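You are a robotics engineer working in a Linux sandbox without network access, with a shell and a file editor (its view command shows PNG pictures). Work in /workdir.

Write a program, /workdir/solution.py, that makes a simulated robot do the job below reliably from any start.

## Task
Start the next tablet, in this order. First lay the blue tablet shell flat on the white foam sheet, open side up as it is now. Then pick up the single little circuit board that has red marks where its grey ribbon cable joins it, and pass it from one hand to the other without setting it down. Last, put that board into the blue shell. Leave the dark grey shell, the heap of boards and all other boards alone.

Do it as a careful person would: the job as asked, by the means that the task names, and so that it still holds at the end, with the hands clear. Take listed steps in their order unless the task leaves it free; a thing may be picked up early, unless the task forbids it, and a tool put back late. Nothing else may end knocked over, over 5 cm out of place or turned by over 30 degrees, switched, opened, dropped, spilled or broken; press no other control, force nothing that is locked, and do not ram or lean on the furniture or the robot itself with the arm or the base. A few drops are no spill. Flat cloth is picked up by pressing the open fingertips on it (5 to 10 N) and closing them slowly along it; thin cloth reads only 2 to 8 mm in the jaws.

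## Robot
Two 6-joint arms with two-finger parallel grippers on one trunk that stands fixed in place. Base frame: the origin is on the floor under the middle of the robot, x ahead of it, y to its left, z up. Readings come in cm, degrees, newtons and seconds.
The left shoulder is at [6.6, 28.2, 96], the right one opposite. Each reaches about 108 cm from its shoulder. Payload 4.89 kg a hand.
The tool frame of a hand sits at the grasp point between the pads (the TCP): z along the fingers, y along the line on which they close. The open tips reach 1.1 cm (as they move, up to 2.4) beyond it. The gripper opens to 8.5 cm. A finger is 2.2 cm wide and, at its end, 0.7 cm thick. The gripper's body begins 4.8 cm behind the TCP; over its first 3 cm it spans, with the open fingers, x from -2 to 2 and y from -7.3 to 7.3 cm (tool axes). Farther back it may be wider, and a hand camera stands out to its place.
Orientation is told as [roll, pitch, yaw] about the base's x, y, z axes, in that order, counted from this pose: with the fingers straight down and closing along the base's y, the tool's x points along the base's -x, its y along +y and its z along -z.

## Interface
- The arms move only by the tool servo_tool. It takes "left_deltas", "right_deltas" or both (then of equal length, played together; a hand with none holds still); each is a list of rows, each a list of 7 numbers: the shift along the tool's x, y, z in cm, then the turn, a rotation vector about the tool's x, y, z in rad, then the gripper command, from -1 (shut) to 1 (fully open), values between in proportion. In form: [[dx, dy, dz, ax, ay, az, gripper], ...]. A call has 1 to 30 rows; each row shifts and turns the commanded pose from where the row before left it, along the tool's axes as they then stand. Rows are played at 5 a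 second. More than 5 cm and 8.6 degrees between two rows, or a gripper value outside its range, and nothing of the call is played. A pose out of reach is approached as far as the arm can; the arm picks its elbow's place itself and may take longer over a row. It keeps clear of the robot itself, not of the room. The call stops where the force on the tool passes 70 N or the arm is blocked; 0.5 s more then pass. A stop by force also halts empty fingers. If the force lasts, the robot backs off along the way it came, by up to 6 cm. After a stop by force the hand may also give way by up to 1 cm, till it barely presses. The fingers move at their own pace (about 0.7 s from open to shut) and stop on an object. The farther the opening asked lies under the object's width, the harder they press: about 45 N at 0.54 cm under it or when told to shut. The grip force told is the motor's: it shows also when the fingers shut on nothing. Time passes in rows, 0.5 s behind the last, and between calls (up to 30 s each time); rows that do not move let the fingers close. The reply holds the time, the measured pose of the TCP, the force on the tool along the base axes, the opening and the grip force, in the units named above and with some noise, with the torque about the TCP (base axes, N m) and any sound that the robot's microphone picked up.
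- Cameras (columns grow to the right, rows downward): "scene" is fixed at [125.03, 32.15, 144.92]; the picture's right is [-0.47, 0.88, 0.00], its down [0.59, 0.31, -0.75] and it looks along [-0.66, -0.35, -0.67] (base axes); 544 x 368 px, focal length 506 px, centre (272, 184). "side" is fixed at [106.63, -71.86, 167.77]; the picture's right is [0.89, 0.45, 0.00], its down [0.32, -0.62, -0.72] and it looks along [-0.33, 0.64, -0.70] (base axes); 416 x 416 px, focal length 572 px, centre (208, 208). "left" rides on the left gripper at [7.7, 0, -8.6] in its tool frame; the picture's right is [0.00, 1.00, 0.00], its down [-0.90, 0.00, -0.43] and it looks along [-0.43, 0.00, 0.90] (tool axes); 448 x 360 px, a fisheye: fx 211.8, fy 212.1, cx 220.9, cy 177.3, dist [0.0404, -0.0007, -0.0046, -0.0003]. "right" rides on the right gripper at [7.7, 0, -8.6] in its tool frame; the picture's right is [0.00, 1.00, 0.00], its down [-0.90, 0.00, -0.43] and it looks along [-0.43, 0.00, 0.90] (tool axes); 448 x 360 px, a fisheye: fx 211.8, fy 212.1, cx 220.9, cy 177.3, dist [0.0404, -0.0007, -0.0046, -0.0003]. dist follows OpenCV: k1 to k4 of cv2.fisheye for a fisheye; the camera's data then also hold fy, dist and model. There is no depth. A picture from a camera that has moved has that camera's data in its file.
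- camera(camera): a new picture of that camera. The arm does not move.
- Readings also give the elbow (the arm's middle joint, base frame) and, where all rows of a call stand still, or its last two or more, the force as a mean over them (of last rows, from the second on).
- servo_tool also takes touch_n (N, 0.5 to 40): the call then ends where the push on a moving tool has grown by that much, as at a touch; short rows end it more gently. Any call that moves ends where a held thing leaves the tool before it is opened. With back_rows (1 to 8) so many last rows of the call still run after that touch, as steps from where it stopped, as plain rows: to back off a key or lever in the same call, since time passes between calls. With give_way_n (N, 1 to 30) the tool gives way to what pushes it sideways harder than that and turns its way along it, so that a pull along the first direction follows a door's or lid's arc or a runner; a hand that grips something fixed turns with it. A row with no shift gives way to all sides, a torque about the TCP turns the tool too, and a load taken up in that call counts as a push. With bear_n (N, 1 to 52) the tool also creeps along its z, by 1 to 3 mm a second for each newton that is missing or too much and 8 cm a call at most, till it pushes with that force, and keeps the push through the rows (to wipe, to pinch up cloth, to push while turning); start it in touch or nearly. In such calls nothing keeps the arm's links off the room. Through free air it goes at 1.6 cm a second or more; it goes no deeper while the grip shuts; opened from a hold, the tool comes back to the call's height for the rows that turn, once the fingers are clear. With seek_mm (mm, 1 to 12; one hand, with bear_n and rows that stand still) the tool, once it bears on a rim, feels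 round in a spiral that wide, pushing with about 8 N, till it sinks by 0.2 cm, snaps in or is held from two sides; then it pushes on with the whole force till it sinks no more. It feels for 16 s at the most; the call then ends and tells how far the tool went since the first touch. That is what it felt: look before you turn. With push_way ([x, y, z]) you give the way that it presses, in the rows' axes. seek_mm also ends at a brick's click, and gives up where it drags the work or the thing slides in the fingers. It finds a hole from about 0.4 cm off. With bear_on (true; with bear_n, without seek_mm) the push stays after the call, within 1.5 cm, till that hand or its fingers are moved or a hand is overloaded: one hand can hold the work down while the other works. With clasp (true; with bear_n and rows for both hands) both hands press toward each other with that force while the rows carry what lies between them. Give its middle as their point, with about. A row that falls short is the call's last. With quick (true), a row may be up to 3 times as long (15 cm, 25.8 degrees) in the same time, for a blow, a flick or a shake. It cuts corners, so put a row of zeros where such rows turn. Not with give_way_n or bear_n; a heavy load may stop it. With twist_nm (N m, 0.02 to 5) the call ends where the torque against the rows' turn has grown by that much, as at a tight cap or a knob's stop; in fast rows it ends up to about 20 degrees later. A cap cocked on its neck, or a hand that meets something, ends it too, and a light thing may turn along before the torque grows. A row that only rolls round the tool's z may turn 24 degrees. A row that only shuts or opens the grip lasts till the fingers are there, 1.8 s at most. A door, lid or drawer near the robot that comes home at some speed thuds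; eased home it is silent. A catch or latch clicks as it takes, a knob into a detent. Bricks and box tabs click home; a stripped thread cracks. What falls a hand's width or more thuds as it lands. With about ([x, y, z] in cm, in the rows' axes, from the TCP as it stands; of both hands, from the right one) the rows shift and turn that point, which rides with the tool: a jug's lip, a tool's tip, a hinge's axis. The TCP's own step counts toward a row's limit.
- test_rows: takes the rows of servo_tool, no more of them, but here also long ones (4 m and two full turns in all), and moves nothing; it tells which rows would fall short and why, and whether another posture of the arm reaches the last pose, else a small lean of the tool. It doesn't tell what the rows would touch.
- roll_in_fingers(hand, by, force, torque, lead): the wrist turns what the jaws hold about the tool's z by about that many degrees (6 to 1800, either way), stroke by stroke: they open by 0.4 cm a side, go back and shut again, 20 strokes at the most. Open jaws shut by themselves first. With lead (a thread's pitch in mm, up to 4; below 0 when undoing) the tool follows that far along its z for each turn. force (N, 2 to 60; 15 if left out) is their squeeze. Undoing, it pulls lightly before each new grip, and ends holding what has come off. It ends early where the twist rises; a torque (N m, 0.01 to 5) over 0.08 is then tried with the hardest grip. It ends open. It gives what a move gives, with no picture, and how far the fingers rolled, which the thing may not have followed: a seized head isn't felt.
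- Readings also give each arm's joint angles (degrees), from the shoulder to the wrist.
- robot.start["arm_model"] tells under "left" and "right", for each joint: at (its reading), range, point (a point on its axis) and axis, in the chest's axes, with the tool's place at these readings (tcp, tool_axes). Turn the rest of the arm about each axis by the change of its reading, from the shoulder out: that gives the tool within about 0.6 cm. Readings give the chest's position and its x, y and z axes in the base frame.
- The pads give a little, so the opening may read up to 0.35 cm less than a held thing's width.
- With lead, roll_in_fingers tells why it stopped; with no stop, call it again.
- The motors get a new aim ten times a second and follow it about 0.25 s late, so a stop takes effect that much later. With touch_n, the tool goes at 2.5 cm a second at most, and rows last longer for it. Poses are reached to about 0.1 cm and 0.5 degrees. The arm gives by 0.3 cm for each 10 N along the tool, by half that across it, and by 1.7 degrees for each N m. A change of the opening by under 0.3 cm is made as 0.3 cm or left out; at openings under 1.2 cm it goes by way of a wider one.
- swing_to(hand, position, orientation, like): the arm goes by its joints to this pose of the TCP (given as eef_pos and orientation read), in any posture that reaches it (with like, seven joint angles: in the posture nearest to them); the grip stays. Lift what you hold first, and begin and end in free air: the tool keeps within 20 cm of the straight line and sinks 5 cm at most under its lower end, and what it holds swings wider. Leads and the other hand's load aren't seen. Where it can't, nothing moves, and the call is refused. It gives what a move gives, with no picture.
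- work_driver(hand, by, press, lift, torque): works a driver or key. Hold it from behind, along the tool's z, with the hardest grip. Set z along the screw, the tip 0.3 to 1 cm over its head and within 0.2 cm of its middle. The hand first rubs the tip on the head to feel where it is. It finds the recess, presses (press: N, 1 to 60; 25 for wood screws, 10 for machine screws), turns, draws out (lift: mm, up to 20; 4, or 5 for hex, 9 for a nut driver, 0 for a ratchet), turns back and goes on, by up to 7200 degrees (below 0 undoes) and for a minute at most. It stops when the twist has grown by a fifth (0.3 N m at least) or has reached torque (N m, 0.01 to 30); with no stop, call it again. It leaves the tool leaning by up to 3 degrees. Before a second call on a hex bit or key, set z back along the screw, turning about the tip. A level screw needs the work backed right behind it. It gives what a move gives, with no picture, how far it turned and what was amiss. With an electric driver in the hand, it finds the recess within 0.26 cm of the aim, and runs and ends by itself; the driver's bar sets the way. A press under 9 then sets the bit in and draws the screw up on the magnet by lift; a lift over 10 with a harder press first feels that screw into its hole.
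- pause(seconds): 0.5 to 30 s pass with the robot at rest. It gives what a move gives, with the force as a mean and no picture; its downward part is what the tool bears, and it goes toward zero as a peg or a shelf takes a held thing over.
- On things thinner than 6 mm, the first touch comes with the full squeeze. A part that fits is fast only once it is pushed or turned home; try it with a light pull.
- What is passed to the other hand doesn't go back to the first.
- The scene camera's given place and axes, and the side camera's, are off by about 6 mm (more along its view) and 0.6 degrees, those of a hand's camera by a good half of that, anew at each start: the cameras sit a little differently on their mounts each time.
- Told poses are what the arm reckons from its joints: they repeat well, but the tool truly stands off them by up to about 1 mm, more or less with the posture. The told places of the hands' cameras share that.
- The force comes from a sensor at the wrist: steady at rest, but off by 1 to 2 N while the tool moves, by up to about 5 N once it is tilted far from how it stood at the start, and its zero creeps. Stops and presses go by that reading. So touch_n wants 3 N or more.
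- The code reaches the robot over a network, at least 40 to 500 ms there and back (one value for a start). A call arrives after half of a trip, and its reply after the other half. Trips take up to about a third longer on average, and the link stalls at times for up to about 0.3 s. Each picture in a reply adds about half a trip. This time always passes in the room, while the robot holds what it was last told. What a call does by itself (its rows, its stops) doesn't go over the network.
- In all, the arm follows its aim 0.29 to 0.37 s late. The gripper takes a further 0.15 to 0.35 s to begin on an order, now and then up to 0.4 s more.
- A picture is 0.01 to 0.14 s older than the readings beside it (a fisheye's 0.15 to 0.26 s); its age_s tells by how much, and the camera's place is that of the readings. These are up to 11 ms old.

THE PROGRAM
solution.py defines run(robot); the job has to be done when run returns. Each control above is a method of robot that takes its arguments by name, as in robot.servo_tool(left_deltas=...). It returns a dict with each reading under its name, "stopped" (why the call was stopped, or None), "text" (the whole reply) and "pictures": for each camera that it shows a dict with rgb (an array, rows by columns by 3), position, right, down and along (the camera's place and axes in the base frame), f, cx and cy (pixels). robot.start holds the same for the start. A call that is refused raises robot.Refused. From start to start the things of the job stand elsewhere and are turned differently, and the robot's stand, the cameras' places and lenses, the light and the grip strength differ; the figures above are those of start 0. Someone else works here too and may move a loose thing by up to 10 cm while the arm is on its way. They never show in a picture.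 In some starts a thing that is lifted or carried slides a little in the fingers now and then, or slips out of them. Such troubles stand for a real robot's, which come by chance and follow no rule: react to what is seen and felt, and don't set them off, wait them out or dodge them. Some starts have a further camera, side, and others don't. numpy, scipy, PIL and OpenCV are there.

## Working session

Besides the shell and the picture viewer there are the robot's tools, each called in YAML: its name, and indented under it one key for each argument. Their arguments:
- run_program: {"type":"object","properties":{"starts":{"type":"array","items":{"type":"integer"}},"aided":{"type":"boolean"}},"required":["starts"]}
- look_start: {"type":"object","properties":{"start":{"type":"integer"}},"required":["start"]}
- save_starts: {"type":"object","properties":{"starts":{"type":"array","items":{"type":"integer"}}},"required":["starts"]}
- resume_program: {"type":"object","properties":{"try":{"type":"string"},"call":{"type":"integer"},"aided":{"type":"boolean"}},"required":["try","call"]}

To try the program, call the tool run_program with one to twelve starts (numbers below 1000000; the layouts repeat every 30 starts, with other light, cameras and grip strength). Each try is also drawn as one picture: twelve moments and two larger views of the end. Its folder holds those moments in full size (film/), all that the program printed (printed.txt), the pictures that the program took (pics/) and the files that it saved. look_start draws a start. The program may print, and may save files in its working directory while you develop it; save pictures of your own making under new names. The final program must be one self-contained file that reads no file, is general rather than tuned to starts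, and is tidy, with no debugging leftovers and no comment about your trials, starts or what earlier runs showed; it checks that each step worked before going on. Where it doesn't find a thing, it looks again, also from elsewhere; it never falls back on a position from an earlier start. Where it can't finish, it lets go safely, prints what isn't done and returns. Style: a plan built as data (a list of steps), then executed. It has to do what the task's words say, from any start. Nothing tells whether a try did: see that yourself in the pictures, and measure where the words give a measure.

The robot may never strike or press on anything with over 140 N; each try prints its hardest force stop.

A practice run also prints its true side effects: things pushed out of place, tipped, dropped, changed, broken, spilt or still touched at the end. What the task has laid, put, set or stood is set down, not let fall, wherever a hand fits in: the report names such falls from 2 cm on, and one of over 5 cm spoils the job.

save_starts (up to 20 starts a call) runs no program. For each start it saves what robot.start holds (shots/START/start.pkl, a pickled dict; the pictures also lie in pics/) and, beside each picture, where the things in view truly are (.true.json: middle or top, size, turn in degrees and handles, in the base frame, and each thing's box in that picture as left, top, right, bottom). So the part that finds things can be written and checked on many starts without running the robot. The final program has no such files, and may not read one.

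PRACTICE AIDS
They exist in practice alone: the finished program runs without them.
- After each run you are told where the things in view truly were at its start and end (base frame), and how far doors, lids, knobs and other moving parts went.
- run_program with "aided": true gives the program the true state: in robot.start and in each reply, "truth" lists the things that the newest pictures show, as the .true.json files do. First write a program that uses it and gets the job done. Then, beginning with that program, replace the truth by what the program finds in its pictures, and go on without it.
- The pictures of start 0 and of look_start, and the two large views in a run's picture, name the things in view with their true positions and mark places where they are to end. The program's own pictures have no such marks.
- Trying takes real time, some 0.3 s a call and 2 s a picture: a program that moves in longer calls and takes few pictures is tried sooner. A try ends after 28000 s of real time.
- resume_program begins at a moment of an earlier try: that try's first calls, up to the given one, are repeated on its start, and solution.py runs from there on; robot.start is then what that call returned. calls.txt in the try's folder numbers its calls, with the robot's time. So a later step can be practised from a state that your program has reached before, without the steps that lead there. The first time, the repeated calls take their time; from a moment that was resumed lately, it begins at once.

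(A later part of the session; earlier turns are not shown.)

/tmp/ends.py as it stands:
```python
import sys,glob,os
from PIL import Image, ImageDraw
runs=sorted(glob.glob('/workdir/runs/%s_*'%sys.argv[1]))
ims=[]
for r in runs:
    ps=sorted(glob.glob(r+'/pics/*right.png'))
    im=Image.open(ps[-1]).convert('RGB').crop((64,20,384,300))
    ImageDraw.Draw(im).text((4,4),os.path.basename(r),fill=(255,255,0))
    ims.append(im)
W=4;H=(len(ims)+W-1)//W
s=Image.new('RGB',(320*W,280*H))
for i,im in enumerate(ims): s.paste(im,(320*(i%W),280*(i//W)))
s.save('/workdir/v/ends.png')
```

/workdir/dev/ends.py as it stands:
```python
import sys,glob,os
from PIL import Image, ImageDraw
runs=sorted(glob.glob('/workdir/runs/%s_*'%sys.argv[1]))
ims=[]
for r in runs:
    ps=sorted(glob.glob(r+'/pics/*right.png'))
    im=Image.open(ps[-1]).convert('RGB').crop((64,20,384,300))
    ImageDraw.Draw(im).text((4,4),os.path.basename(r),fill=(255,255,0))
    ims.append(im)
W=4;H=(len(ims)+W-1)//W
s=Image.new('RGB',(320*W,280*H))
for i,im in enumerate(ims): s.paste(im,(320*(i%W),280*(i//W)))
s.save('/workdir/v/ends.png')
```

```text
truly, at the start (base frame, cm): tablet shell middle [80.6, 8.4, 76.4], turned 116.0 degrees; foam sheet middle [92.1, -13.3, 76.0], its own corners [[76.8, -3.6, 76.1], [78.9, -22.3, 76.1], [107.4, -23.0, 75.8], [105.3, -4.2, 75.8]], 100% lying open; returned board middle [67.0, -16.0, 79.4], turned 90.0 degrees; screw shaker middle [64.0, 28.5, 77.5], turned -70.0 degrees; steel bracket middle [69.9, -52.4, 96.6], turned -115.0 degrees; earth cord middle [65.8, -24.7, 76.2]; sponge middle [67.0, -16.0, 77.6]; strap snap middle [75.2, -23.2, 77.0], turned 134.0 degrees; ribbon cable middle [75.4, -38.8, 77.5], turned to -8.6 degrees (shut 0.0, open 120.0); tweezer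 leg middle [66.5, -57.4, 96.9], turned to -0.0 degrees (shut 0.0, open 3.0); wrist strap middle [77.8, -25.9, 77.1], its own corners [[75.4, -23.7, 76.1], [75.7, -23.4, 76.1], [75.7, -23.4, 78.2], [75.5, -23.7, 78.2]], 17% lying open; ribbon cable middle [72.4, -42.6, 76.7], turned to -0.7 degrees (shut 0.0, open 120.0); ribbon cable middle [67.0, -11.4, 79.2], turned to 2.0 degrees (shut 0.0, open 120.0); ribbon cable middle [73.6, -40.8, 76.1], turned to -0.9 degrees (shut 0.0, open 120.0); tweezers middle [66.8, -57.4, 96.9], turned -56.0 degrees; ribbon cable middle [74.1, -42.9, 76.8], turned to -3.1 degrees (shut 0.0, open 120.0)
truly, at the end (base frame, cm): tablet shell middle [92.1, -13.2, 76.5], turned 90.0 degrees; foam sheet middle [92.1, -13.3, 76.0], its own corners [[76.8, -3.6, 76.1], [78.9, -22.3, 76.1], [107.4, -23.0, 75.8], [105.3, -4.2, 75.8]], 100% lying open; returned board middle [87.5, -14.4, 76.4], turned 15.0 degrees; screw shaker middle [64.0, 28.5, 77.5], turned -70.0 degrees; earth cord middle [65.8, -24.7, 76.2]; sponge middle [67.0, -15.9, 77.6]; tweezer leg middle [66.5, -57.4, 96.9], turned to -0.0 degrees (shut 0.0, open 3.0); tweezers middle [66.8, -57.4, 96.9], turned -56.0 degrees; strap snap middle [75.2, -23.2, 77.0], turned 134.0 degrees; wrist strap middle [77.8, -25.9, 77.1], its own corners [[75.4, -23.7, 76.1], [75.7, -23.4, 76.1], [75.7, -23.4, 78.2], [75.5, -23.7, 78.2]], 17% lying open; ribbon cable middle [75.4, -38.8, 77.5], turned to -8.6 degrees (shut 0.0, open 120.0); ribbon cable middle [72.4, -42.6, 76.7], turned to -0.7 degrees (shut 0.0, open 120.0); ribbon cable middle [73.6, -40.8, 76.1], turned to -0.9 degrees (shut 0.0, open 120.0); ribbon cable middle [72.2, -43.6, 76.1], turned to -0.4 degrees (shut 0.0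, open 120.0); ribbon cable middle [74.1, -42.9, 76.8], turned to -3.1 degrees (shut 0.0, open 120.0); ribbon cable middle [73.7, -43.8, 76.8], turned to -2.8 degrees (shut 0.0, open 120.0)
truly, parts that move: ribbon cable turns from 0 (shut) to 120 (open) degrees: -8.6 at the start, -8.6 to -8.6 on the way, -8.6 at the end; tweezer leg turns from 0 (shut) to 3 (open) degrees: -0 at the start, -0 to -0 on the way, -0 at the end; ribbon cable turns from 0 (shut) to 120 (open) degrees: -0.7 at the start, -0.7 to -0.7 on the way, -0.7 at the end; ribbon cable turns from 0 (shut) to 120 (open) degrees: 2 at the start, 2 to 2 on the way, 2 at the end; ribbon cable turns from 0 (shut) to 120 (open) degrees: -0.9 at the start, -0.9 to -0.9 on the way, -0.9 at the end; ribbon cable turns from 0 (shut) to 120 (open) degrees: -3.1 at the start, -3.1 to -3.1 on the way, -3.1 at the end; emergency stop slides from 0 (shut) to 6 (open) mm: 0 at the start, 0 to 0 on the way, 0 at the end; belt stop button slides from 0 (shut) to 4 (open) mm: -0 at the start, -0 to -0 on the way, -0 at the end
Done: the shell lies on the foam, and the board, passed from hand to hand, lies in the shell.

start 7226: the program ran to its end; ended at 255 s after 110 calls; force stops 0; side effects: none; picture: runs/036_start7226/film.png
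truly, at the start (base frame, cm): tablet shell middle [74.0, 11.4, 76.4], turned 12.0 degrees; foam sheet middle [102.1, -8.3, 76.0], its own corners [[86.8, 1.4, 76.1], [88.9, -17.3, 76.1], [117.4, -18.0, 75.8], [115.3, 0.8, 75.8]], 100% lying open; returned board middle [77.0, -11.0, 79.4], turned 90.0 degrees; screw shaker middle [74.0, 33.5, 77.5], turned -70.0 degrees; tweezers middle [76.8, -52.4, 96.9], turned -56.0 degrees; earth cord middle [75.8, -19.7, 76.2]; sponge middle [77.0, -11.0, 77.6]; ribbon cable middle [77.0, -6.4, 79.2], turned to 2.0 degrees (shut 0.0, open 120.0); ribbon cable middle [82.4, -37.6, 76.7], turned to -0.7 degrees (shut 0.0, open 120.0); ribbon cable middle [85.4, -33.8, 77.5], turned to -8.6 degrees (shut 0.0, open 120.0); cover tray middle [79.0, -58.2, 94.4], turned 91.0 degrees; ribbon cable middle [82.2, -38.6, 76.1], turned to -0.4 degrees (shut 0.0, open 120.0); strap snap middle [85.2, -18.2, 77.0], turned 134.0 degrees; ribbon cable middle [83.6, -35.8, 76.1], turned to -0.9 degrees (shut 0.0, open 120.0); ribbon cable middle [84.1, -37.9, 76.8], turned to -3.1 degrees (shut 0.0, open 120.0); ribbon cable middle [85.7, -38.2, 77.3], turned to 0.8 degrees (shut 0.0, open 120.0)
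truly, at the end (base frame, cm): tablet shell middle [102.0, -8.2, 76.5], turned -90.0 degrees; foam sheet middle [102.1, -8.3, 76.0], its own corners [[86.8, 1.4, 76.1], [88.9, -17.3, 76.1], [117.4, -18.0, 75.8], [115.3, 0.8, 75.8]], 100% lying open; returned board middle [96.1, -9.3, 76.5], turned 23.0 degrees; screw shaker middle [74.0, 33.5, 77.5], turned -70.0 degrees; tweezers middle [76.8, -52.4, 96.9], turned -56.0 degrees; earth cord middle [75.8, -19.7, 76.2]; sponge middle [77.0, -11.4, 77.6]; cover tray middle [79.0, -58.2, 94.4], turned 91.0 degrees
truly, parts that move: ribbon cable turns from 0 (shut) to 120 (open) degrees: 2 at the start, 2 to 2 on the way, 2 at the end; ribbon cable turns from 0 (shut) to 120 (open) degrees: -0.7 at the start, -0.7 to -0.7 on the way, -0.7 at the end; ribbon cable turns from 0 (shut) to 120 (open) degrees: -8.6 at the start, -8.6 to -8.6 on the way, -8.6 at the end; ribbon cable turns from 0 (shut) to 120 (open) degrees: -0.4 at the start, -0.4 to -0.4 on the way, -0.4 at the end; ribbon cable turns from 0 (shut) to 120 (open) degrees: -0.9 at the start, -0.9 to -0.9 on the way, -0.9 at the end; ribbon cable turns from 0 (shut) to 120 (open) degrees: -3.1 at the start, -3.1 to -3.1 on the way, -3.1 at the end; ribbon cable turns from 0 (shut) to 120 (open) degrees: 0.8 at the start, 0.8 to 0.8 on the way, 0.8 at the end; ribbon cable turns from 0 (shut) to 120 (open) degrees: 8.3 at the start, 8.3 to 8.8 on the way, 8.8 at the end
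Trying to lay the shell on the foam: the right arm stopped: stopped in row 15 (right hand): the held thing left the tool; the commanded pose is now the measured one.
Done: the shell lies on the foam, and the board, passed from hand to hand, lies in the shell.

start 7227: the program ran to its end; ended at 196 s after 87 calls; force stops 0; side effects: none; picture: runs/036_start7227/film.png
truly, at the start (base frame, cm): tablet shell middle [71.5, 10.1, 76.4], turned 173.0 degrees; foam sheet middle [97.1, -8.3, 76.0], its own corners [[81.8, 1.4, 76.1], [83.9, -17.3, 76.1], [112.4, -18.0, 75.8], [110.3, 0.8, 75.8]], 100% lying open; returned board middle [72.0, -11.0, 79.4], turned 90.0 degrees; screw shaker middle [69.0, 33.5, 77.5], turned -70.0 degrees; ribbon cable middle [72.0, -6.4, 79.2], turned to 2.0 degrees (shut 0.0, open 120.0); sponge middle [72.0, -11.0, 77.6]; earth cord middle [70.8, -19.7, 76.2]; ribbon cable middle [72.0, 0.1, 78.5], turned to 8.3 degrees (shut 0.0, open 120.0); emergency stop middle [93.1, 41.5, 84.6], slid to 0.0 (shut 0.0, open 0.6); strap snap middle [80.2, -18.2, 77.0], turned 134.0 degrees; steel bracket middle [74.9, -47.4, 96.6], turned -115.0 degrees; wrist strap middle [82.8, -20.9, 77.1], its own corners [[80.4, -18.7, 76.1], [80.7, -18.4, 76.1], [80.7, -18.4, 78.2], [80.5, -18.7, 78.2]], 17% lying open; belt stop button middle [92.5, 49.7, 82.2], slid to -0.0 (shut 0.0, open 0.4); tweezer leg middle [71.5, -52.4, 96.9], turned to -0.0 degrees (shut 0.0, open 3.0); ribbon cable middle [80.4, -33.8, 77.5], turned to -8.6 degrees (shut 0.0, open 120.0); ribbon cable middle [77.4, -37.6, 76.7], turned to -0.7 degrees (shut 0.0, open 120.0)
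truly, at the end (base frame, cm): tablet shell middle [97.2, -8.2, 76.5], turned 90.0 degrees; foam sheet middle [97.1, -8.3, 76.0], its own corners [[81.8, 1.4, 76.1], [83.9, -17.3, 76.1], [112.4, -17.9, 75.8], [110.3, 0.8, 75.8]], 100% lying open; returned board middle [92.5, -9.2, 76.5], turned 16.0 degrees; screw shaker middle [69.0, 33.5, 77.5], turned -70.0 degrees; tweezer leg middle [71.5, -52.4, 96.9], turned to -0.0 degrees (shut 0.0, open 3.0); tweezers middle [71.8, -52.4, 96.9], turned -56.0 degrees; earth cord middle [70.8, -19.7, 76.2]; sponge middle [72.0, -10.7, 77.6]; cover tray middle [74.0, -58.2, 94.4], turned 91.0 degrees; ribbon cable middle [77.4, -37.6, 76.7], turned to -0.7 degrees (shut 0.0, open 120.0); ribbon cable middle [77.2, -38.6, 76.1], turned to -0.4 degrees (shut 0.0, open 120.0); ribbon cable middle [80.4, -33.8, 77.5], turned to -8.6 degrees (shut 0.0, open 120.0); ribbon cable middle [78.6, -35.8, 76.1], turned to -0.9 degrees (shut 0.0, open 120.0); strap snap middle [80.2, -18.2, 77.0], turned 134.0 degrees; ribbon cable middle [79.1, -37.9, 76.8], turned to -3.1 degrees (shut 0.0, open 120.0); ribbon cable middle [78.7, -38.8, 76.8], turned to -2.8 degrees (shut 0.0, open 120.0)
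truly, parts that move: ribbon cable turns from 0 (shut) to 120 (open) degrees: 2 at the start, 2 to 2.3 on the way, 2.3 at the end; ribbon cable turns from 0 (shut) to 120 (open) degrees: 8.3 at the start, 8.3 to 8.7 on the way, 8.7 at the end; emergency stop slides from 0 (shut) to 6 (open) mm: 0 at the start, 0 to 0 on the way, 0 at the end; belt stop button slides from 0 (shut) to 4 (open) mm: -0 at the start, -0 to -0 on the way, -0 at the end; tweezer leg turns from 0 (shut) to 3 (open) degrees: -0 at the start, -0 to -0 on the way, -0 at the end; ribbon cable turns from 0 (shut) to 120 (open) degrees: -8.6 at the start, -8.6 to -8.6 on the way, -8.6 at the end; ribbon cable turns from 0 (shut) to 120 (open) degrees: -0.7 at the start, -0.7 to -0.7 on the way, -0.7 at the end; belt start button slides from 0 (shut) to 4 (open) mm: -0 at the start, -0 to -0 on the way, -0 at the end
Done: the shell lies on the foam, and the board, passed from hand to hand, lies in the shell.
```

```bash
cd /workdir && python3 dev/ends.py 036
```

```text
(no output)
```

View /workdir/v/ends.png

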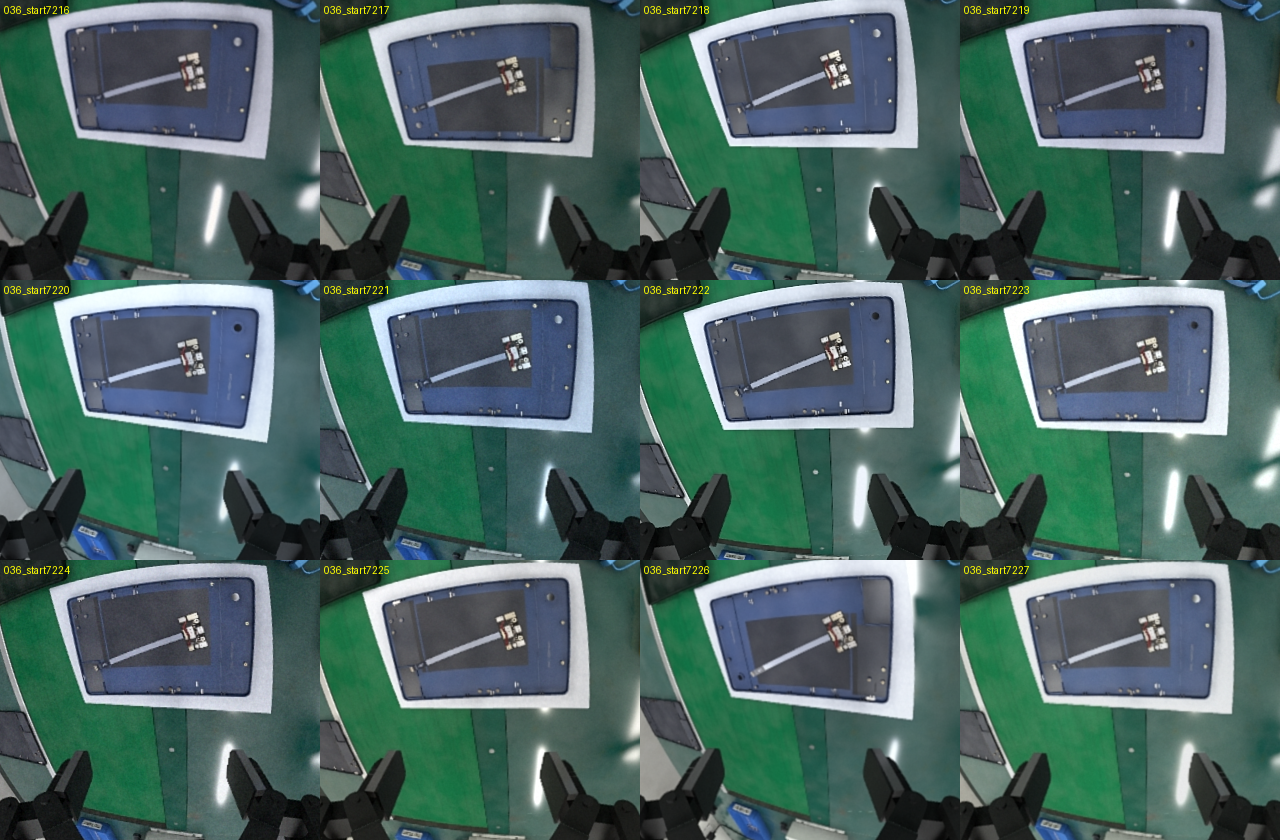

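run_program:
  starts: [90028,90029,90030,90031,90032,90033]

```text
start 90028: the program ran to its end; ended at 253 s after 110 calls; force stops 0; side effects: none; picture: runs/037_start90028/film.png
truly, at the start (base frame, cm): tablet shell middle [79.1, 12.2, 76.4], turned 93.0 degrees; foam sheet middle [97.1, -13.3, 76.0], its own corners [[81.8, -3.6, 76.1], [83.9, -22.3, 76.1], [112.4, -23.0, 75.8], [110.3, -4.2, 75.8]], 100% lying open; returned board middle [72.0, -16.0, 79.4], turned 90.0 degrees; screw shaker middle [69.0, 28.5, 77.5], turned -70.0 degrees; ribbon cable middle [72.0, -11.4, 79.2], turned to 2.0 degrees (shut 0.0, open 120.0); sponge middle [72.0, -16.0, 77.6]; earth cord middle [70.8, -24.7, 76.2]; ribbon cable middle [72.0, -4.9, 78.5], turned to 8.3 degrees (shut 0.0, open 120.0); strap snap middle [80.2, -23.2, 77.0], turned 134.0 degrees; wrist strap middle [82.8, -25.9, 77.1], its own corners [[80.4, -23.7, 76.1], [80.7, -23.4, 76.1], [80.7, -23.4, 78.2], [80.5, -23.7, 78.2]], 17% lying open; ribbon cable middle [80.4, -38.8, 77.5], turned to -8.6 degrees (shut 0.0, open 120.0); emergency stop middle [93.1, 36.5, 84.6], slid to 0.0 (shut 0.0, open 0.6); steel bracket middle [74.9, -52.4, 96.6], turned -115.0 degrees; ribbon cable middle [78.6, -40.8, 76.1], turned to -0.9 degrees (shut 0.0, open 120.0); ribbon cable middle [77.4, -42.6, 76.7], turned to -0.7 degrees (shut 0.0, open 120.0); ribbon cable middle [77.2, -43.6, 76.1], turned to -0.4 degrees (shut 0.0, open 120.0)
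truly, at the end (base frame, cm): tablet shell middle [97.0, -13.3, 76.5], turned 90.0 degrees; foam sheet middle [97.1, -13.3, 76.0], its own corners [[81.8, -3.6, 76.1], [83.9, -22.3, 76.1], [112.4, -22.9, 75.8], [110.3, -4.2, 75.8]], 100% lying open; returned board middle [92.6, -14.4, 76.5], turned 22.0 degrees; screw shaker middle [69.0, 28.5, 77.5], turned -70.0 degrees; earth cord middle [70.8, -24.7, 76.2]; sponge middle [72.0, -15.8, 77.6]; tweezers middle [71.8, -57.4, 96.9], turned -56.0 degrees; strap snap middle [80.2, -23.2, 77.0], turned 134.0 degrees; ribbon cable middle [77.4, -42.6, 76.7], turned to -0.7 degrees (shut 0.0, open 120.0); ribbon cable middle [80.4, -38.8, 77.5], turned to -8.6 degrees (shut 0.0, open 120.0); wrist strap middle [82.8, -25.9, 77.1], its own corners [[80.4, -23.7, 76.1], [80.7, -23.4, 76.1], [80.7, -23.4, 78.2], [80.5, -23.7, 78.2]], 17% lying open; ribbon cable middle [78.6, -40.8, 76.1], turned to -0.9 degrees (shut 0.0, open 120.0); ribbon cable middle [77.2, -43.6, 76.1], turned to -0.4 degrees (shut 0.0, open 120.0); ribbon cable middle [79.1, -42.9, 76.8], turned to -3.1 degrees (shut 0.0, open 120.0); ribbon cable middle [78.7, -43.8, 76.8], turned to -2.8 degrees (shut 0.0, open 120.0)
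truly, parts that move: ribbon cable turns from 0 (shut) to 120 (open) degrees: 2 at the start, -4.1 to 2 on the way, -4.1 at the end; ribbon cable turns from 0 (shut) to 120 (open) degrees: 8.3 at the start, 8.3 to 8.7 on the way, 8.7 at the end; ribbon cable turns from 0 (shut) to 120 (open) degrees: -8.6 at the start, -8.6 to -8.6 on the way, -8.6 at the end; emergency stop slides from 0 (shut) to 6 (open) mm: 0 at the start, 0 to 0 on the way, 0 at the end; ribbon cable turns from 0 (shut) to 120 (open) degrees: -0.9 at the start, -0.9 to -0.9 on the way, -0.9 at the end; ribbon cable turns from 0 (shut) to 120 (open) degrees: -0.7 at the start, -0.7 to -0.7 on the way, -0.7 at the end; ribbon cable turns from 0 (shut) to 120 (open) degrees: -0.4 at the start, -0.4 to -0.4 on the way, -0.4 at the end; tweezer leg turns from 0 (shut) to 3 (open) degrees: -0 at the start, -0 to -0 on the way, -0 at the end
Trying to lay the shell on the foam: the right arm stopped: stopped in row 7 (right hand): the held thing left the tool; the commanded pose is now the measured one.
Done: the shell lies on the foam, and the board, passed from hand to hand, lies in the shell.

start 90029: the program ran to its end; ended at 184 s after 87 calls; force stops 0; side effects: none; picture: runs/037_start90029/film.png
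truly, at the start (base frame, cm): tablet shell middle [69.9, 8.3, 76.4], turned 168.0 degrees; foam sheet middle [97.1, -8.3, 76.0], its own corners [[81.8, 1.4, 76.1], [83.9, -17.3, 76.1], [112.4, -18.0, 75.8], [110.3, 0.8, 75.8]], 100% lying open; returned board middle [72.0, -11.0, 79.4], turned 90.0 degrees; earth cord middle [70.8, -19.7, 76.2]; sponge middle [72.0, -11.0, 77.6]; ribbon cable middle [72.0, -6.4, 79.2], turned to 2.0 degrees (shut 0.0, open 120.0); screw shaker middle [69.0, 33.5, 77.5], turned -70.0 degrees; ribbon cable middle [72.0, 0.1, 78.5], turned to 8.3 degrees (shut 0.0, open 120.0); strap snap middle [80.2, -18.2, 77.0], turned 134.0 degrees; wrist strap middle [82.8, -20.9, 77.1], its own corners [[80.4, -18.7, 76.1], [80.7, -18.4, 76.1], [80.7, -18.4, 78.2], [80.5, -18.7, 78.2]], 17% lying open; steel bracket middle [74.9, -47.4, 96.6], turned -115.0 degrees; ribbon cable middle [80.4, -33.8, 77.5], turned to -8.6 degrees (shut 0.0, open 120.0); ribbon cable middle [77.4, -37.6, 76.7], turned to -0.7 degrees (shut 0.0, open 120.0); ribbon cable middle [78.6, -35.8, 76.1], turned to -0.9 degrees (shut 0.0, open 120.0); ribbon cable middle [77.2, -38.6, 76.1], turned to -0.4 degrees (shut 0.0, open 120.0); ribbon cable middle [81.9, -33.9, 76.2], turned to 0.5 degrees (shut 0.0, open 120.0)
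truly, at the end (base frame, cm): tablet shell middle [97.0, -8.2, 76.5], turned 90.0 degrees; foam sheet middle [97.1, -8.3, 76.0], its own corners [[81.8, 1.4, 76.1], [83.9, -17.4, 76.1], [112.4, -17.9, 75.8], [110.3, 0.8, 75.8]], 100% lying open; returned board middle [92.5, -9.2, 76.4], turned 15.0 degrees; steel bracket middle [74.9, -47.4, 96.6], turned -115.0 degrees; screw shaker middle [69.0, 33.5, 77.5], turned -70.0 degrees; earth cord middle [70.8, -19.7, 76.2]; sponge middle [72.0, -11.3, 77.6]; cover tray middle [74.0, -58.2, 94.4], turned 91.0 degrees; ribbon cable middle [77.4, -37.6, 76.7], turned to -0.7 degrees (shut 0.0, open 120.0); ribbon cable middle [77.2, -38.6, 76.1], turned to -0.4 degrees (shut 0.0, open 120.0); ribbon cable middle [80.4, -33.8, 77.5], turned to -8.6 degrees (shut 0.0, open 120.0); ribbon cable middle [78.6, -35.8, 76.1], turned to -0.9 degrees (shut 0.0, open 120.0); strap snap middle [80.2, -18.2, 77.0], turned 134.0 degrees; ribbon cable middle [79.1, -37.9, 76.8], turned to -3.1 degrees (shut 0.0, open 120.0); ribbon cable middle [78.7, -38.8, 76.8], turned to -2.8 degrees (shut 0.0, open 120.0); ribbon cable middle [80.2, -38.4, 77.0], turned to 0.9 degrees (shut 0.0, open 120.0)
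truly, parts that move: ribbon cable turns from 0 (shut) to 120 (open) degrees: 2 at the start, 2 to 2.1 on the way, 2.1 at the end; ribbon cable turns from 0 (shut) to 120 (open) degrees: 8.3 at the start, 8.3 to 8.8 on the way, 8.8 at the end; ribbon cable turns from 0 (shut) to 120 (open) degrees: -8.6 at the start, -8.6 to -8.6 on the way, -8.6 at the end; ribbon cable turns from 0 (shut) to 120 (open) degrees: -0.7 at the start, -0.7 to -0.7 on the way, -0.7 at the end; ribbon cable turns from 0 (shut) to 120 (open) degrees: -0.9 at the start, -0.9 to -0.9 on the way, -0.9 at the end; ribbon cable turns from 0 (shut) to 120 (open) degrees: -0.4 at the start, -0.4 to -0.4 on the way, -0.4 at the end; ribbon cable turns from 0 (shut) to 120 (open) degrees: 0.5 at the start, 0.5 to 0.5 on the way, 0.5 at the end; tweezer leg turns from 0 (shut) to 3 (open) degrees: -0 at the start, -0 to -0 on the way, -0 at the end
Done: the shell lies on the foam, and the board, passed from hand to hand, lies in the shell.

start 90030: the program ran to its end; ended at 184 s after 87 calls; force stops 0; side effects: none; picture: runs/037_start90030/film.png
truly, at the start (base frame, cm): tablet shell middle [68.5, 9.0, 76.4], turned -163.0 degrees; foam sheet middle [97.1, -8.3, 76.0], its own corners [[81.8, 1.4, 76.1], [83.9, -17.3, 76.1], [112.4, -18.0, 75.8], [110.3, 0.8, 75.8]], 100% lying open; returned board middle [72.0, -11.0, 79.4], turned 90.0 degrees; steel bracket middle [74.9, -47.4, 96.6], turned -115.0 degrees; tweezer leg middle [71.5, -52.4, 96.9], turned to -0.0 degrees (shut 0.0, open 3.0); tweezers middle [71.8, -52.4, 96.9], turned -56.0 degrees; ribbon cable middle [80.4, -33.8, 77.5], turned to -8.6 degrees (shut 0.0, open 120.0); ribbon cable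 middle [77.4, -37.6, 76.7], turned to -0.7 degrees (shut 0.0, open 120.0); ribbon cable middle [79.1, -37.9, 76.8], turned to -3.1 degrees (shut 0.0, open 120.0); ribbon cable middle [80.7, -38.2, 77.3], turned to 0.8 degrees (shut 0.0, open 120.0); ribbon cable middle [78.7, -38.8, 76.8], turned to -2.8 degrees (shut 0.0, open 120.0); ribbon cable middle [81.2, -37.6, 77.4], turned to -4.6 degrees (shut 0.0, open 120.0); ribbon cable middle [80.2, -38.4, 77.0], turned to 0.9 degrees (shut 0.0, open 120.0); ribbon cable middle [78.6, -35.8, 76.1], turned to -0.9 degrees (shut 0.0, open 120.0); ribbon cable middle [77.2, -38.6, 76.1], turned to -0.4 degrees (shut 0.0, open 120.0); ribbon cable middle [80.6, -37.6, 76.8], turned to -8.7 degrees (shut 0.0, open 120.0)
truly, at the end (base frame, cm): tablet shell middle [97.3, -7.9, 76.5], turned 90.0 degrees; foam sheet middle [97.1, -8.3, 76.0], its own corners [[81.8, 1.4, 76.1], [83.9, -17.3, 76.1], [112.4, -17.9, 75.8], [110.3, 0.8, 75.8]], 100% lying open; returned board middle [92.8, -9.0, 76.5], turned 16.0 degrees; steel bracket middle [74.9, -47.4, 96.6], turned -115.0 degrees; screw shaker middle [69.0, 33.5, 77.5], turned -70.0 degrees; tweezer leg middle [71.5, -52.4, 96.9], turned to -0.0 degrees (shut 0.0, open 3.0); tweezers middle [71.8, -52.4, 96.9], turned -56.0 degrees; earth cord middle [70.8, -19.7, 76.2]; sponge middle [72.0, -11.3, 77.6]; ribbon cable middle [77.4, -37.6, 76.7], turned to -0.7 degrees (shut 0.0, open 120.0); cover tray middle [74.0, -58.2, 94.4], turned 91.0 degrees; ribbon cable middle [77.2, -38.6, 76.1], turned to -0.4 degrees (shut 0.0, open 120.0); ribbon cable middle [80.4, -33.8, 77.5], turned to -8.6 degrees (shut 0.0, open 120.0); ribbon cable middle [78.6, -35.8, 76.1],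 turned to -0.9 degrees (shut 0.0, open 120.0); strap snap middle [80.2, -18.2, 77.0], turned 134.0 degrees; ribbon cable middle [79.1, -37.9, 76.8], turned to -3.1 degrees (shut 0.0, open 120.0)
truly, parts that move: tweezer leg turns from 0 (shut) to 3 (open) degrees: -0 at the start, -0 to -0 on the way, -0 at the end; ribbon cable turns from 0 (shut) to 120 (open) degrees: -8.6 at the start, -8.6 to -8.6 on the way, -8.6 at the end; ribbon cable turns from 0 (shut) to 120 (open) degrees: -0.7 at the start, -0.7 to -0.7 on the way, -0.7 at the end; ribbon cable turns from 0 (shut) to 120 (open) degrees: -3.1 at the start, -3.1 to -3.1 on the way, -3.1 at the end; ribbon cable turns from 0 (shut) to 120 (open) degrees: 0.8 at the start, 0.8 to 0.8 on the way, 0.8 at the end; ribbon cable turns from 0 (shut) to 120 (open) degrees: -2.8 at the start, -2.8 to -2.8 on the way, -2.8 at the end; ribbon cable turns from 0 (shut) to 120 (open) degrees: -4.6 at the start, -4.6 to -4.6 on the way, -4.6 at the end; ribbon cable turns from 0 (shut) to 120 (open) degrees: 0.9 at the start, 0.9 to 0.9 on the way, 0.9 at the end
Done: the shell lies on the foam, and the board, passed from hand to hand, lies in the shell.

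start 90031: the program ran to its end; ended at 243 s after 117 calls; force stops 0; side effects: none; picture: runs/037_start90031/film.png
truly, at the start (base frame, cm): tablet shell middle [91.8, 15.0, 76.4], turned 5.0 degrees; foam sheet middle [102.1, -13.3, 76.0], its own corners [[86.8, -3.6, 76.1], [88.9, -22.3, 76.1], [117.4, -23.0, 75.8], [115.3, -4.2, 75.8]], 100% lying open; returned board middle [77.0, -16.0, 79.4], turned 90.0 degrees; screw shaker middle [74.0, 28.5, 77.5], turned -70.0 degrees; ribbon cable middle [77.0, -11.4, 79.2], turned to 2.0 degrees (shut 0.0, open 120.0); sponge middle [77.0, -16.0, 77.6]; ribbon cable middle [77.0, -4.9, 78.5], turned to 8.3 degrees (shut 0.0, open 120.0); earth cord middle [75.8, -24.7, 76.2]; emergency stop middle [98.1, 36.5, 84.6], slid to 0.0 (shut 0.0, open 0.6); strap snap middle [85.2, -23.2, 77.0], turned 134.0 degrees
truly, at the end (base frame, cm): tablet shell middle [102.1, -13.3, 76.5], turned -90.0 degrees; foam sheet middle [102.1, -13.3, 76.0], its own corners [[86.8, -3.6, 76.1], [88.9, -22.4, 76.1], [117.4, -23.0, 75.8], [115.3, -4.2, 75.8]], 100% lying open; returned board middle [94.8, -15.9, 76.7], turned 33.0 degrees; screw shaker middle [74.0, 28.5, 77.5], turned -70.0 degrees; earth cord middle [75.8, -24.7, 76.2]; sponge middle [77.0, -16.2, 77.6]; tweezers middle [76.8, -57.4, 96.9], turned -56.0 degrees
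truly, parts that move: ribbon cable turns from 0 (shut) to 120 (open) degrees: 2 at the start, 2 to 2 on the way, 2 at the end; ribbon cable turns from 0 (shut) to 120 (open) degrees: 8.3 at the start, 8.3 to 8.7 on the way, 8.7 at the end; emergency stop slides from 0 (shut) to 6 (open) mm: 0 at the start, 0 to 0 on the way, 0 at the end; tweezer leg turns from 0 (shut) to 3 (open) degrees: -0 at the start, -0 to -0 on the way, -0 at the end; belt stop button slides from 0 (shut) to 4 (open) mm: -0 at the start, -0 to -0 on the way, -0 at the end; belt speed dial turns from 0 (shut) to 90 (open) degrees: 0 at the start, 0 to 0 on the way, 0 at the end; ribbon cable turns from 0 (shut) to 120 (open) degrees: -8.6 at the start, -8.6 to -8.6 on the way, -8.6 at the end; ribbon cable turns from 0 (shut) to 120 (open) degrees: 0.5 at the start, 0.5 to 0.5 on the way, 0.5 at the end
Done: the shell lies on the foam, and the board, passed from hand to hand, lies in the shell.

start 90032: the program ran to its end; ended at 175 s after 86 calls; force stops 0; side effects: none; picture: runs/037_start90032/film.png
truly, at the start (base frame, cm): tablet shell middle [77.3, 11.8, 76.4], turned 92.0 degrees; foam sheet middle [97.1, -13.3, 76.0], its own corners [[81.8, -3.6, 76.1], [83.9, -22.3, 76.1], [112.4, -22.9, 75.8], [110.3, -4.2, 75.8]], 100% lying open; returned board middle [72.0, -16.0, 79.4], turned 90.0 degrees; ribbon cable middle [72.0, -11.4, 79.2], turned to 2.0 degrees (shut 0.0, open 120.0); screw shaker middle [69.0, 28.5, 77.5], turned -70.0 degrees; sponge middle [72.0, -16.0, 77.6]; earth cord middle [70.8, -24.7, 76.2]; ribbon cable middle [72.0, -4.9, 78.5], turned to 8.3 degrees (shut 0.0, open 120.0); strap snap middle [80.2, -23.1, 77.0],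 turned 134.0 degrees; steel bracket middle [74.9, -52.4, 96.6], turned -115.0 degrees; wrist strap middle [82.8, -25.9, 77.1], its own corners [[80.5, -23.6, 76.1], [80.7, -23.4, 76.1], [80.7, -23.4, 78.2], [80.5, -23.7, 78.2]], 17% lying open; tweezer leg middle [71.5, -57.4, 96.9], turned to -0.0 degrees (shut 0.0, open 3.0); tweezers middle [71.8, -57.3, 96.9], turned -56.0 degrees; ribbon cable middle [80.4, -38.8, 77.5], turned to -8.6 degrees (shut 0.0, open 120.0); ribbon cable middle [77.4, -42.6, 76.7], turned to -0.7 degrees (shut 0.0, open 120.0); ribbon cable middle [78.7, -40.8, 76.1], turned to -0.9 degrees (shut 0.0, open 120.0)
truly, at the end (base frame, cm): tablet shell middle [97.0, -13.0, 76.5], turned 89.0 degrees; foam sheet middle [97.1, -13.3, 76.0], its own corners [[81.8, -3.6, 76.1], [83.9, -22.3, 76.1], [112.4, -22.9, 75.8], [110.3, -4.2, 75.8]], 100% lying open; returned board middle [92.2, -13.9, 76.5], turned 15.0 degrees; screw shaker middle [69.0, 28.5, 77.5], turned -70.0 degrees; earth cord middle [70.8, -24.7, 76.2]; sponge middle [72.0, -15.7, 77.6]; tweezer leg middle [71.5, -57.4, 96.9], turned to -0.0 degrees (shut 0.0, open 3.0); tweezers middle [71.8, -57.3, 96.9], turned -56.0 degrees; strap snap middle [80.2, -23.1, 77.0], turned 134.0 degrees; ribbon cable middle [77.4, -42.6, 76.7], turned to -0.7 degrees (shut 0.0, open 120.0); ribbon cable middle [80.4, -38.8, 77.5], turned to -8.6 degrees (shut 0.0, open 120.0); wrist strap middle [82.8, -25.9, 77.1], its own corners [[80.5, -23.6, 76.1], [80.7, -23.4, 76.1], [80.7, -23.4, 78.2], [80.5, -23.7, 78.2]], 17% lying open; ribbon cable middle [78.7, -40.8, 76.1], turned to -0.9 degrees (shut 0.0, open 120.0); ribbon cable middle [77.2, -43.6, 76.1], turned to -0.4 degrees (shut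 0.0, open 120.0); ribbon cable middle [79.1, -42.8, 76.8], turned to -3.1 degrees (shut 0.0, open 120.0); ribbon cable middle [78.7, -43.8, 76.8], turned to -2.8 degrees (shut 0.0, open 120.0)
truly, parts that move: ribbon cable turns from 0 (shut) to 120 (open) degrees: 2 at the start, 2 to 2.6 on the way, 2.6 at the end; ribbon cable turns from 0 (shut) to 120 (open) degrees: 8.3 at the start, 8.3 to 8.7 on the way, 8.7 at the end; tweezer leg turns from 0 (shut) to 3 (open) degrees: -0 at the start, -0 to -0 on the way, -0 at the end; ribbon cable turns from 0 (shut) to 120 (open) degrees: -8.6 at the start, -8.6 to -8.6 on the way, -8.6 at the end; ribbon cable turns from 0 (shut) to 120 (open) degrees: -0.7 at the start, -0.7 to -0.7 on the way, -0.7 at the end; ribbon cable turns from 0 (shut) to 120 (open) degrees: -0.9 at the start, -0.9 to -0.9 on the way, -0.9 at the end; emergency stop slides from 0 (shut) to 6 (open) mm: 0 at the start, 0 to 0 on the way, 0 at the end; belt stop button slides from 0 (shut) to 4 (open) mm: -0 at the start, -0 to -0 on the way, -0 at the end
Done: the shell lies on the foam, and the board, passed from hand to hand, lies in the shell.

start 90033: the program ran to its end; ended at 201 s after 87 calls; force stops 0; side effects: none; picture: runs/037_start90033/film.png
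truly, at the start (base frame, cm): tablet shell middle [73.2, 15.4, 76.4], turned -4.0 degrees; foam sheet middle [97.1, -3.3, 76.0], its own corners [[81.8, 6.4, 76.1], [83.9, -12.3, 76.1], [112.4, -13.0, 75.8], [110.3, 5.8, 75.8]], 100% lying open; returned board middle [72.0, -6.0, 79.4], turned 90.0 degrees; tweezer leg middle [71.5, -47.4, 96.9], turned to -0.0 degrees (shut 0.0, open 3.0); tweezers middle [71.8, -47.4, 96.9], turned -56.0 degrees; screw shaker middle [69.0, 38.5, 77.5], turned -70.0 degrees; earth cord middle [70.8, -14.7, 76.2]; ribbon cable middle [77.4, -32.6, 76.7], turned to -0.7 degrees (shut 0.0, open 120.0); cover tray middle [74.0, -53.2, 94.4], turned 91.0 degrees; ribbon cable middle [80.4, -28.8, 77.5], turned to -8.6 degrees (shut 0.0, open 120.0); ribbon cable middle [77.2, -33.6, 76.1], turned to -0.4 degrees (shut 0.0, open 120.0); ribbon cable middle [78.6, -30.8, 76.1], turned to -0.9 degrees (shut 0.0, open 120.0); ribbon cable middle [79.1, -32.9, 76.8], turned to -3.1 degrees (shut 0.0, open 120.0); ribbon cable middle [78.7, -33.8, 76.8], turned to -2.8 degrees (shut 0.0, open 120.0); sponge middle [72.0, -6.0, 77.6]; ribbon cable middle [80.7, -33.2, 77.3], turned to 0.8 degrees (shut 0.0, open 120.0)
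truly, at the end (base frame, cm): tablet shell middle [97.1, -3.3, 76.5], turned -90.0 degrees; foam sheet middle [97.1, -3.3, 76.0], its own corners [[81.8, 6.4, 76.1], [83.9, -12.3, 76.1], [112.4, -13.0, 75.8], [110.3, 5.8, 75.8]], 100% lying open; returned board middle [93.0, -4.5, 76.5], turned 15.0 degrees; tweezer leg middle [71.5, -47.4, 96.9], turned to -0.0 degrees (shut 0.0, open 3.0); tweezers middle [71.8, -47.4, 96.9], turned -56.0 degrees; screw shaker middle [69.0, 38.5, 77.5], turned -70.0 degrees; cover tray middle [74.0, -53.2, 94.4], turned 91.0 degrees; earth cord middle [70.8, -14.7, 76.2]; foam tray middle [74.4, -53.6, 90.3], turned -89.0 degrees; ribbon cable middle [77.4, -32.6, 76.7], turned to -0.7 degrees (shut 0.0, open 120.0); sponge middle [72.0, -6.1, 77.6]; ribbon cable middle [77.2, -33.6, 76.1], turned to -0.4 degrees (shut 0.0, open 120.0); ribbon cable middle [78.7, -33.8, 76.8], turned to -2.8 degrees (shut 0.0, open 120.0); ribbon cable middle [78.6, -30.8, 76.1], turned to -0.9 degrees (shut 0.0, open 120.0); ribbon cable middle [79.1, -32.9, 76.8], turned to -3.1 degrees (shut 0.0, open 120.0); ribbon cable middle [80.4, -28.8, 77.5], turned to -8.6 degrees (shut 0.0, open 120.0)
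truly, parts that move: tweezer leg turns from 0 (shut) to 3 (open) degrees: -0 at the start, -0 to -0 on the way, -0 at the end; ribbon cable turns from 0 (shut) to 120 (open) degrees: -0.7 at the start, -0.7 to -0.7 on the way, -0.7 at the end; ribbon cable turns from 0 (shut) to 120 (open) degrees: -8.6 at the start, -8.6 to -8.6 on the way, -8.6 at the end; ribbon cable turns from 0 (shut) to 120 (open) degrees: -0.4 at the start, -0.4 to -0.4 on the way, -0.4 at the end; ribbon cable turns from 0 (shut) to 120 (open) degrees: -0.9 at the start, -0.9 to -0.9 on the way, -0.9 at the end; ribbon cable turns from 0 (shut) to 120 (open) degrees: -3.1 at the start, -3.1 to -3.1 on the way, -3.1 at the end; ribbon cable turns from 0 (shut) to 120 (open) degrees: -2.8 at the start, -2.8 to -2.8 on the way, -2.8 at the end; ribbon cable turns from 0 (shut) to 120 (open) degrees: 0.8 at the start, 0.8 to 0.8 on the way, 0.8 at the end
Done: the shell lies on the foam, and the board, passed from hand to hand, lies in the shell.
```

```bash
cd /workdir && python3 dev/ends.py 037
cmp solution.py dev/solution_035.py && echo same; grep -n "^import\|^from\|print(" solution.py; grep -n "^ *#" solution.py | cut -c1-140; grep -ciE "truth|pickle|open\(|imwrite|np\.load|start [0-9]" solution.py; cat runs/03[567]_*/printed.txt | sort | uniq -c | cut -c1-140
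```

```text
same
5:from collections import namedtuple
6:from operator import attrgetter
8:import cv2
9:import numpy as np
10:from scipy import ndimage, sparse
11:from scipy.sparse.csgraph import dijkstra
12:from scipy.spatial.transform import Rotation
1366:            print("Done: the shell lies on the foam, and the board, passed from hand to hand, lies in the shell.")
1375:            print(f"Trying to {step.name}: {trouble}.")
1385:            print(f"While letting go: {trouble}.")
1386:    print("Not done, or not confirmed: " + "; ".join(later.name for later in PLAN[PLAN.index(step):]) + ".")
14:# ---------------------------------------------------------------- geometry
87:# ---------------------------------------------------------------- the arms' reach and room
164:# ---------------------------------------------------------------- what the things look like
210:# The outer part of the ribbon as it sags from a board in the air, in the board's frame.
305:# ---------------------------------------------------------------- finding them in pictures
501:# ---------------------------------------------------------------- the shell's way to the foam
509:# Where the wall can be pinched: on a clip of a long wall, or between the bosses of a short one.
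510:# Each spot has a pose along the wall, a cost, and the leans that keep the fingers off the bosses.
539:        # Glare moves with the viewpoint, so it is enough that one view shows the bench's green.
665:# ---------------------------------------------------------------- moving and looking
801:# ---------------------------------------------------------------- the job
805:# Ways to look at a point: distance, spin and slant.
821:# Places for the board on the shell's floor, along and across the shell from its middle.
824:# Tool poses in the board's frame. For the pass, the hands take its long edges at opposite ends.
827:# Grips of a fallen board, each with a cost. On a hard surface only the corners of leaning fingers get
828:# low enough to bite, best on the short edges; upright fingers serve where an end of the board is raised.
908:    # -- looking
1006:    # -- the shell
1085:    # -- the board
0
     30 Done: the shell lies on the foam, and the board, passed from hand to hand, lies in the shell.
      1 Trying to lay the shell on the foam: the right arm stopped: stopped in row 15 (right hand): the held thing left the tool; the comman
      1 Trying to lay the shell on the foam: the right arm stopped: stopped in row 18 (right hand): the held thing left the tool; the comman
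      1 Trying to lay the shell on the foam: the right arm stopped: stopped in row 22 (right hand): the held thing left the tool; the comman
      1 Trying to lay the shell on the foam: the right arm stopped: stopped in row 4 (right hand): the held thing left the tool; the command
      1 Trying to lay the shell on the foam: the right arm stopped: stopped in row 7 (right hand): the held thing left the tool; the command
      1 Trying to lay the shell on the foam: the shell sags in the fingers.
```

View /workdir/v/ends.png

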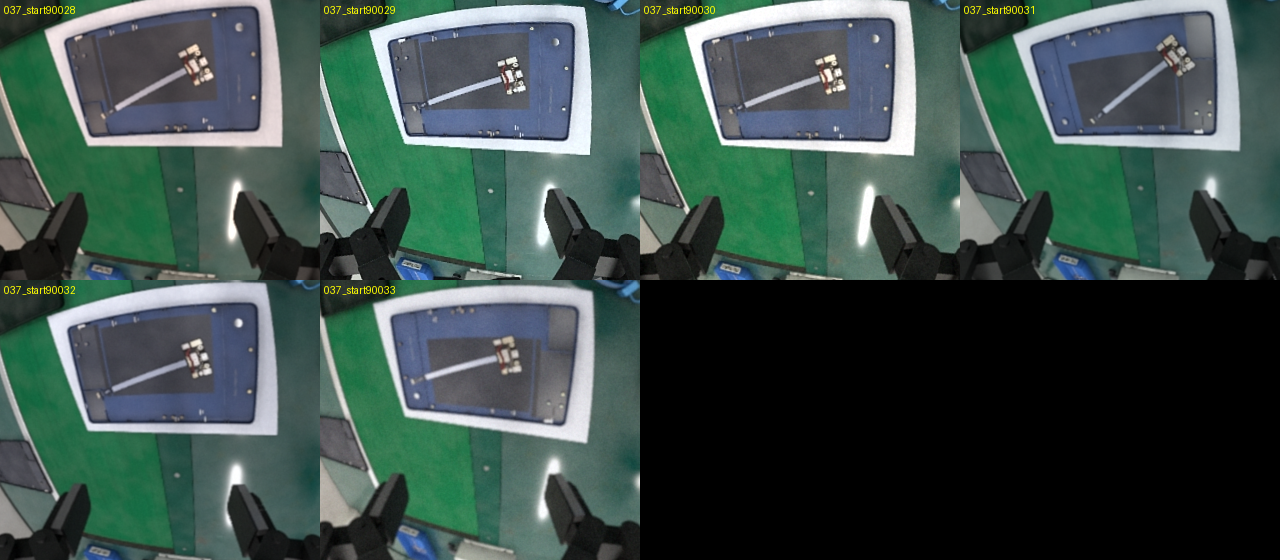

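```bash
cd /workdir && cmp solution.py dev/solution_035.py && echo same && wc -l solution.py && python3 -c "import ast;ast.parse(open('solution.py').read());print('parses')"
```

```text
same
1386 solution.py
parses
```

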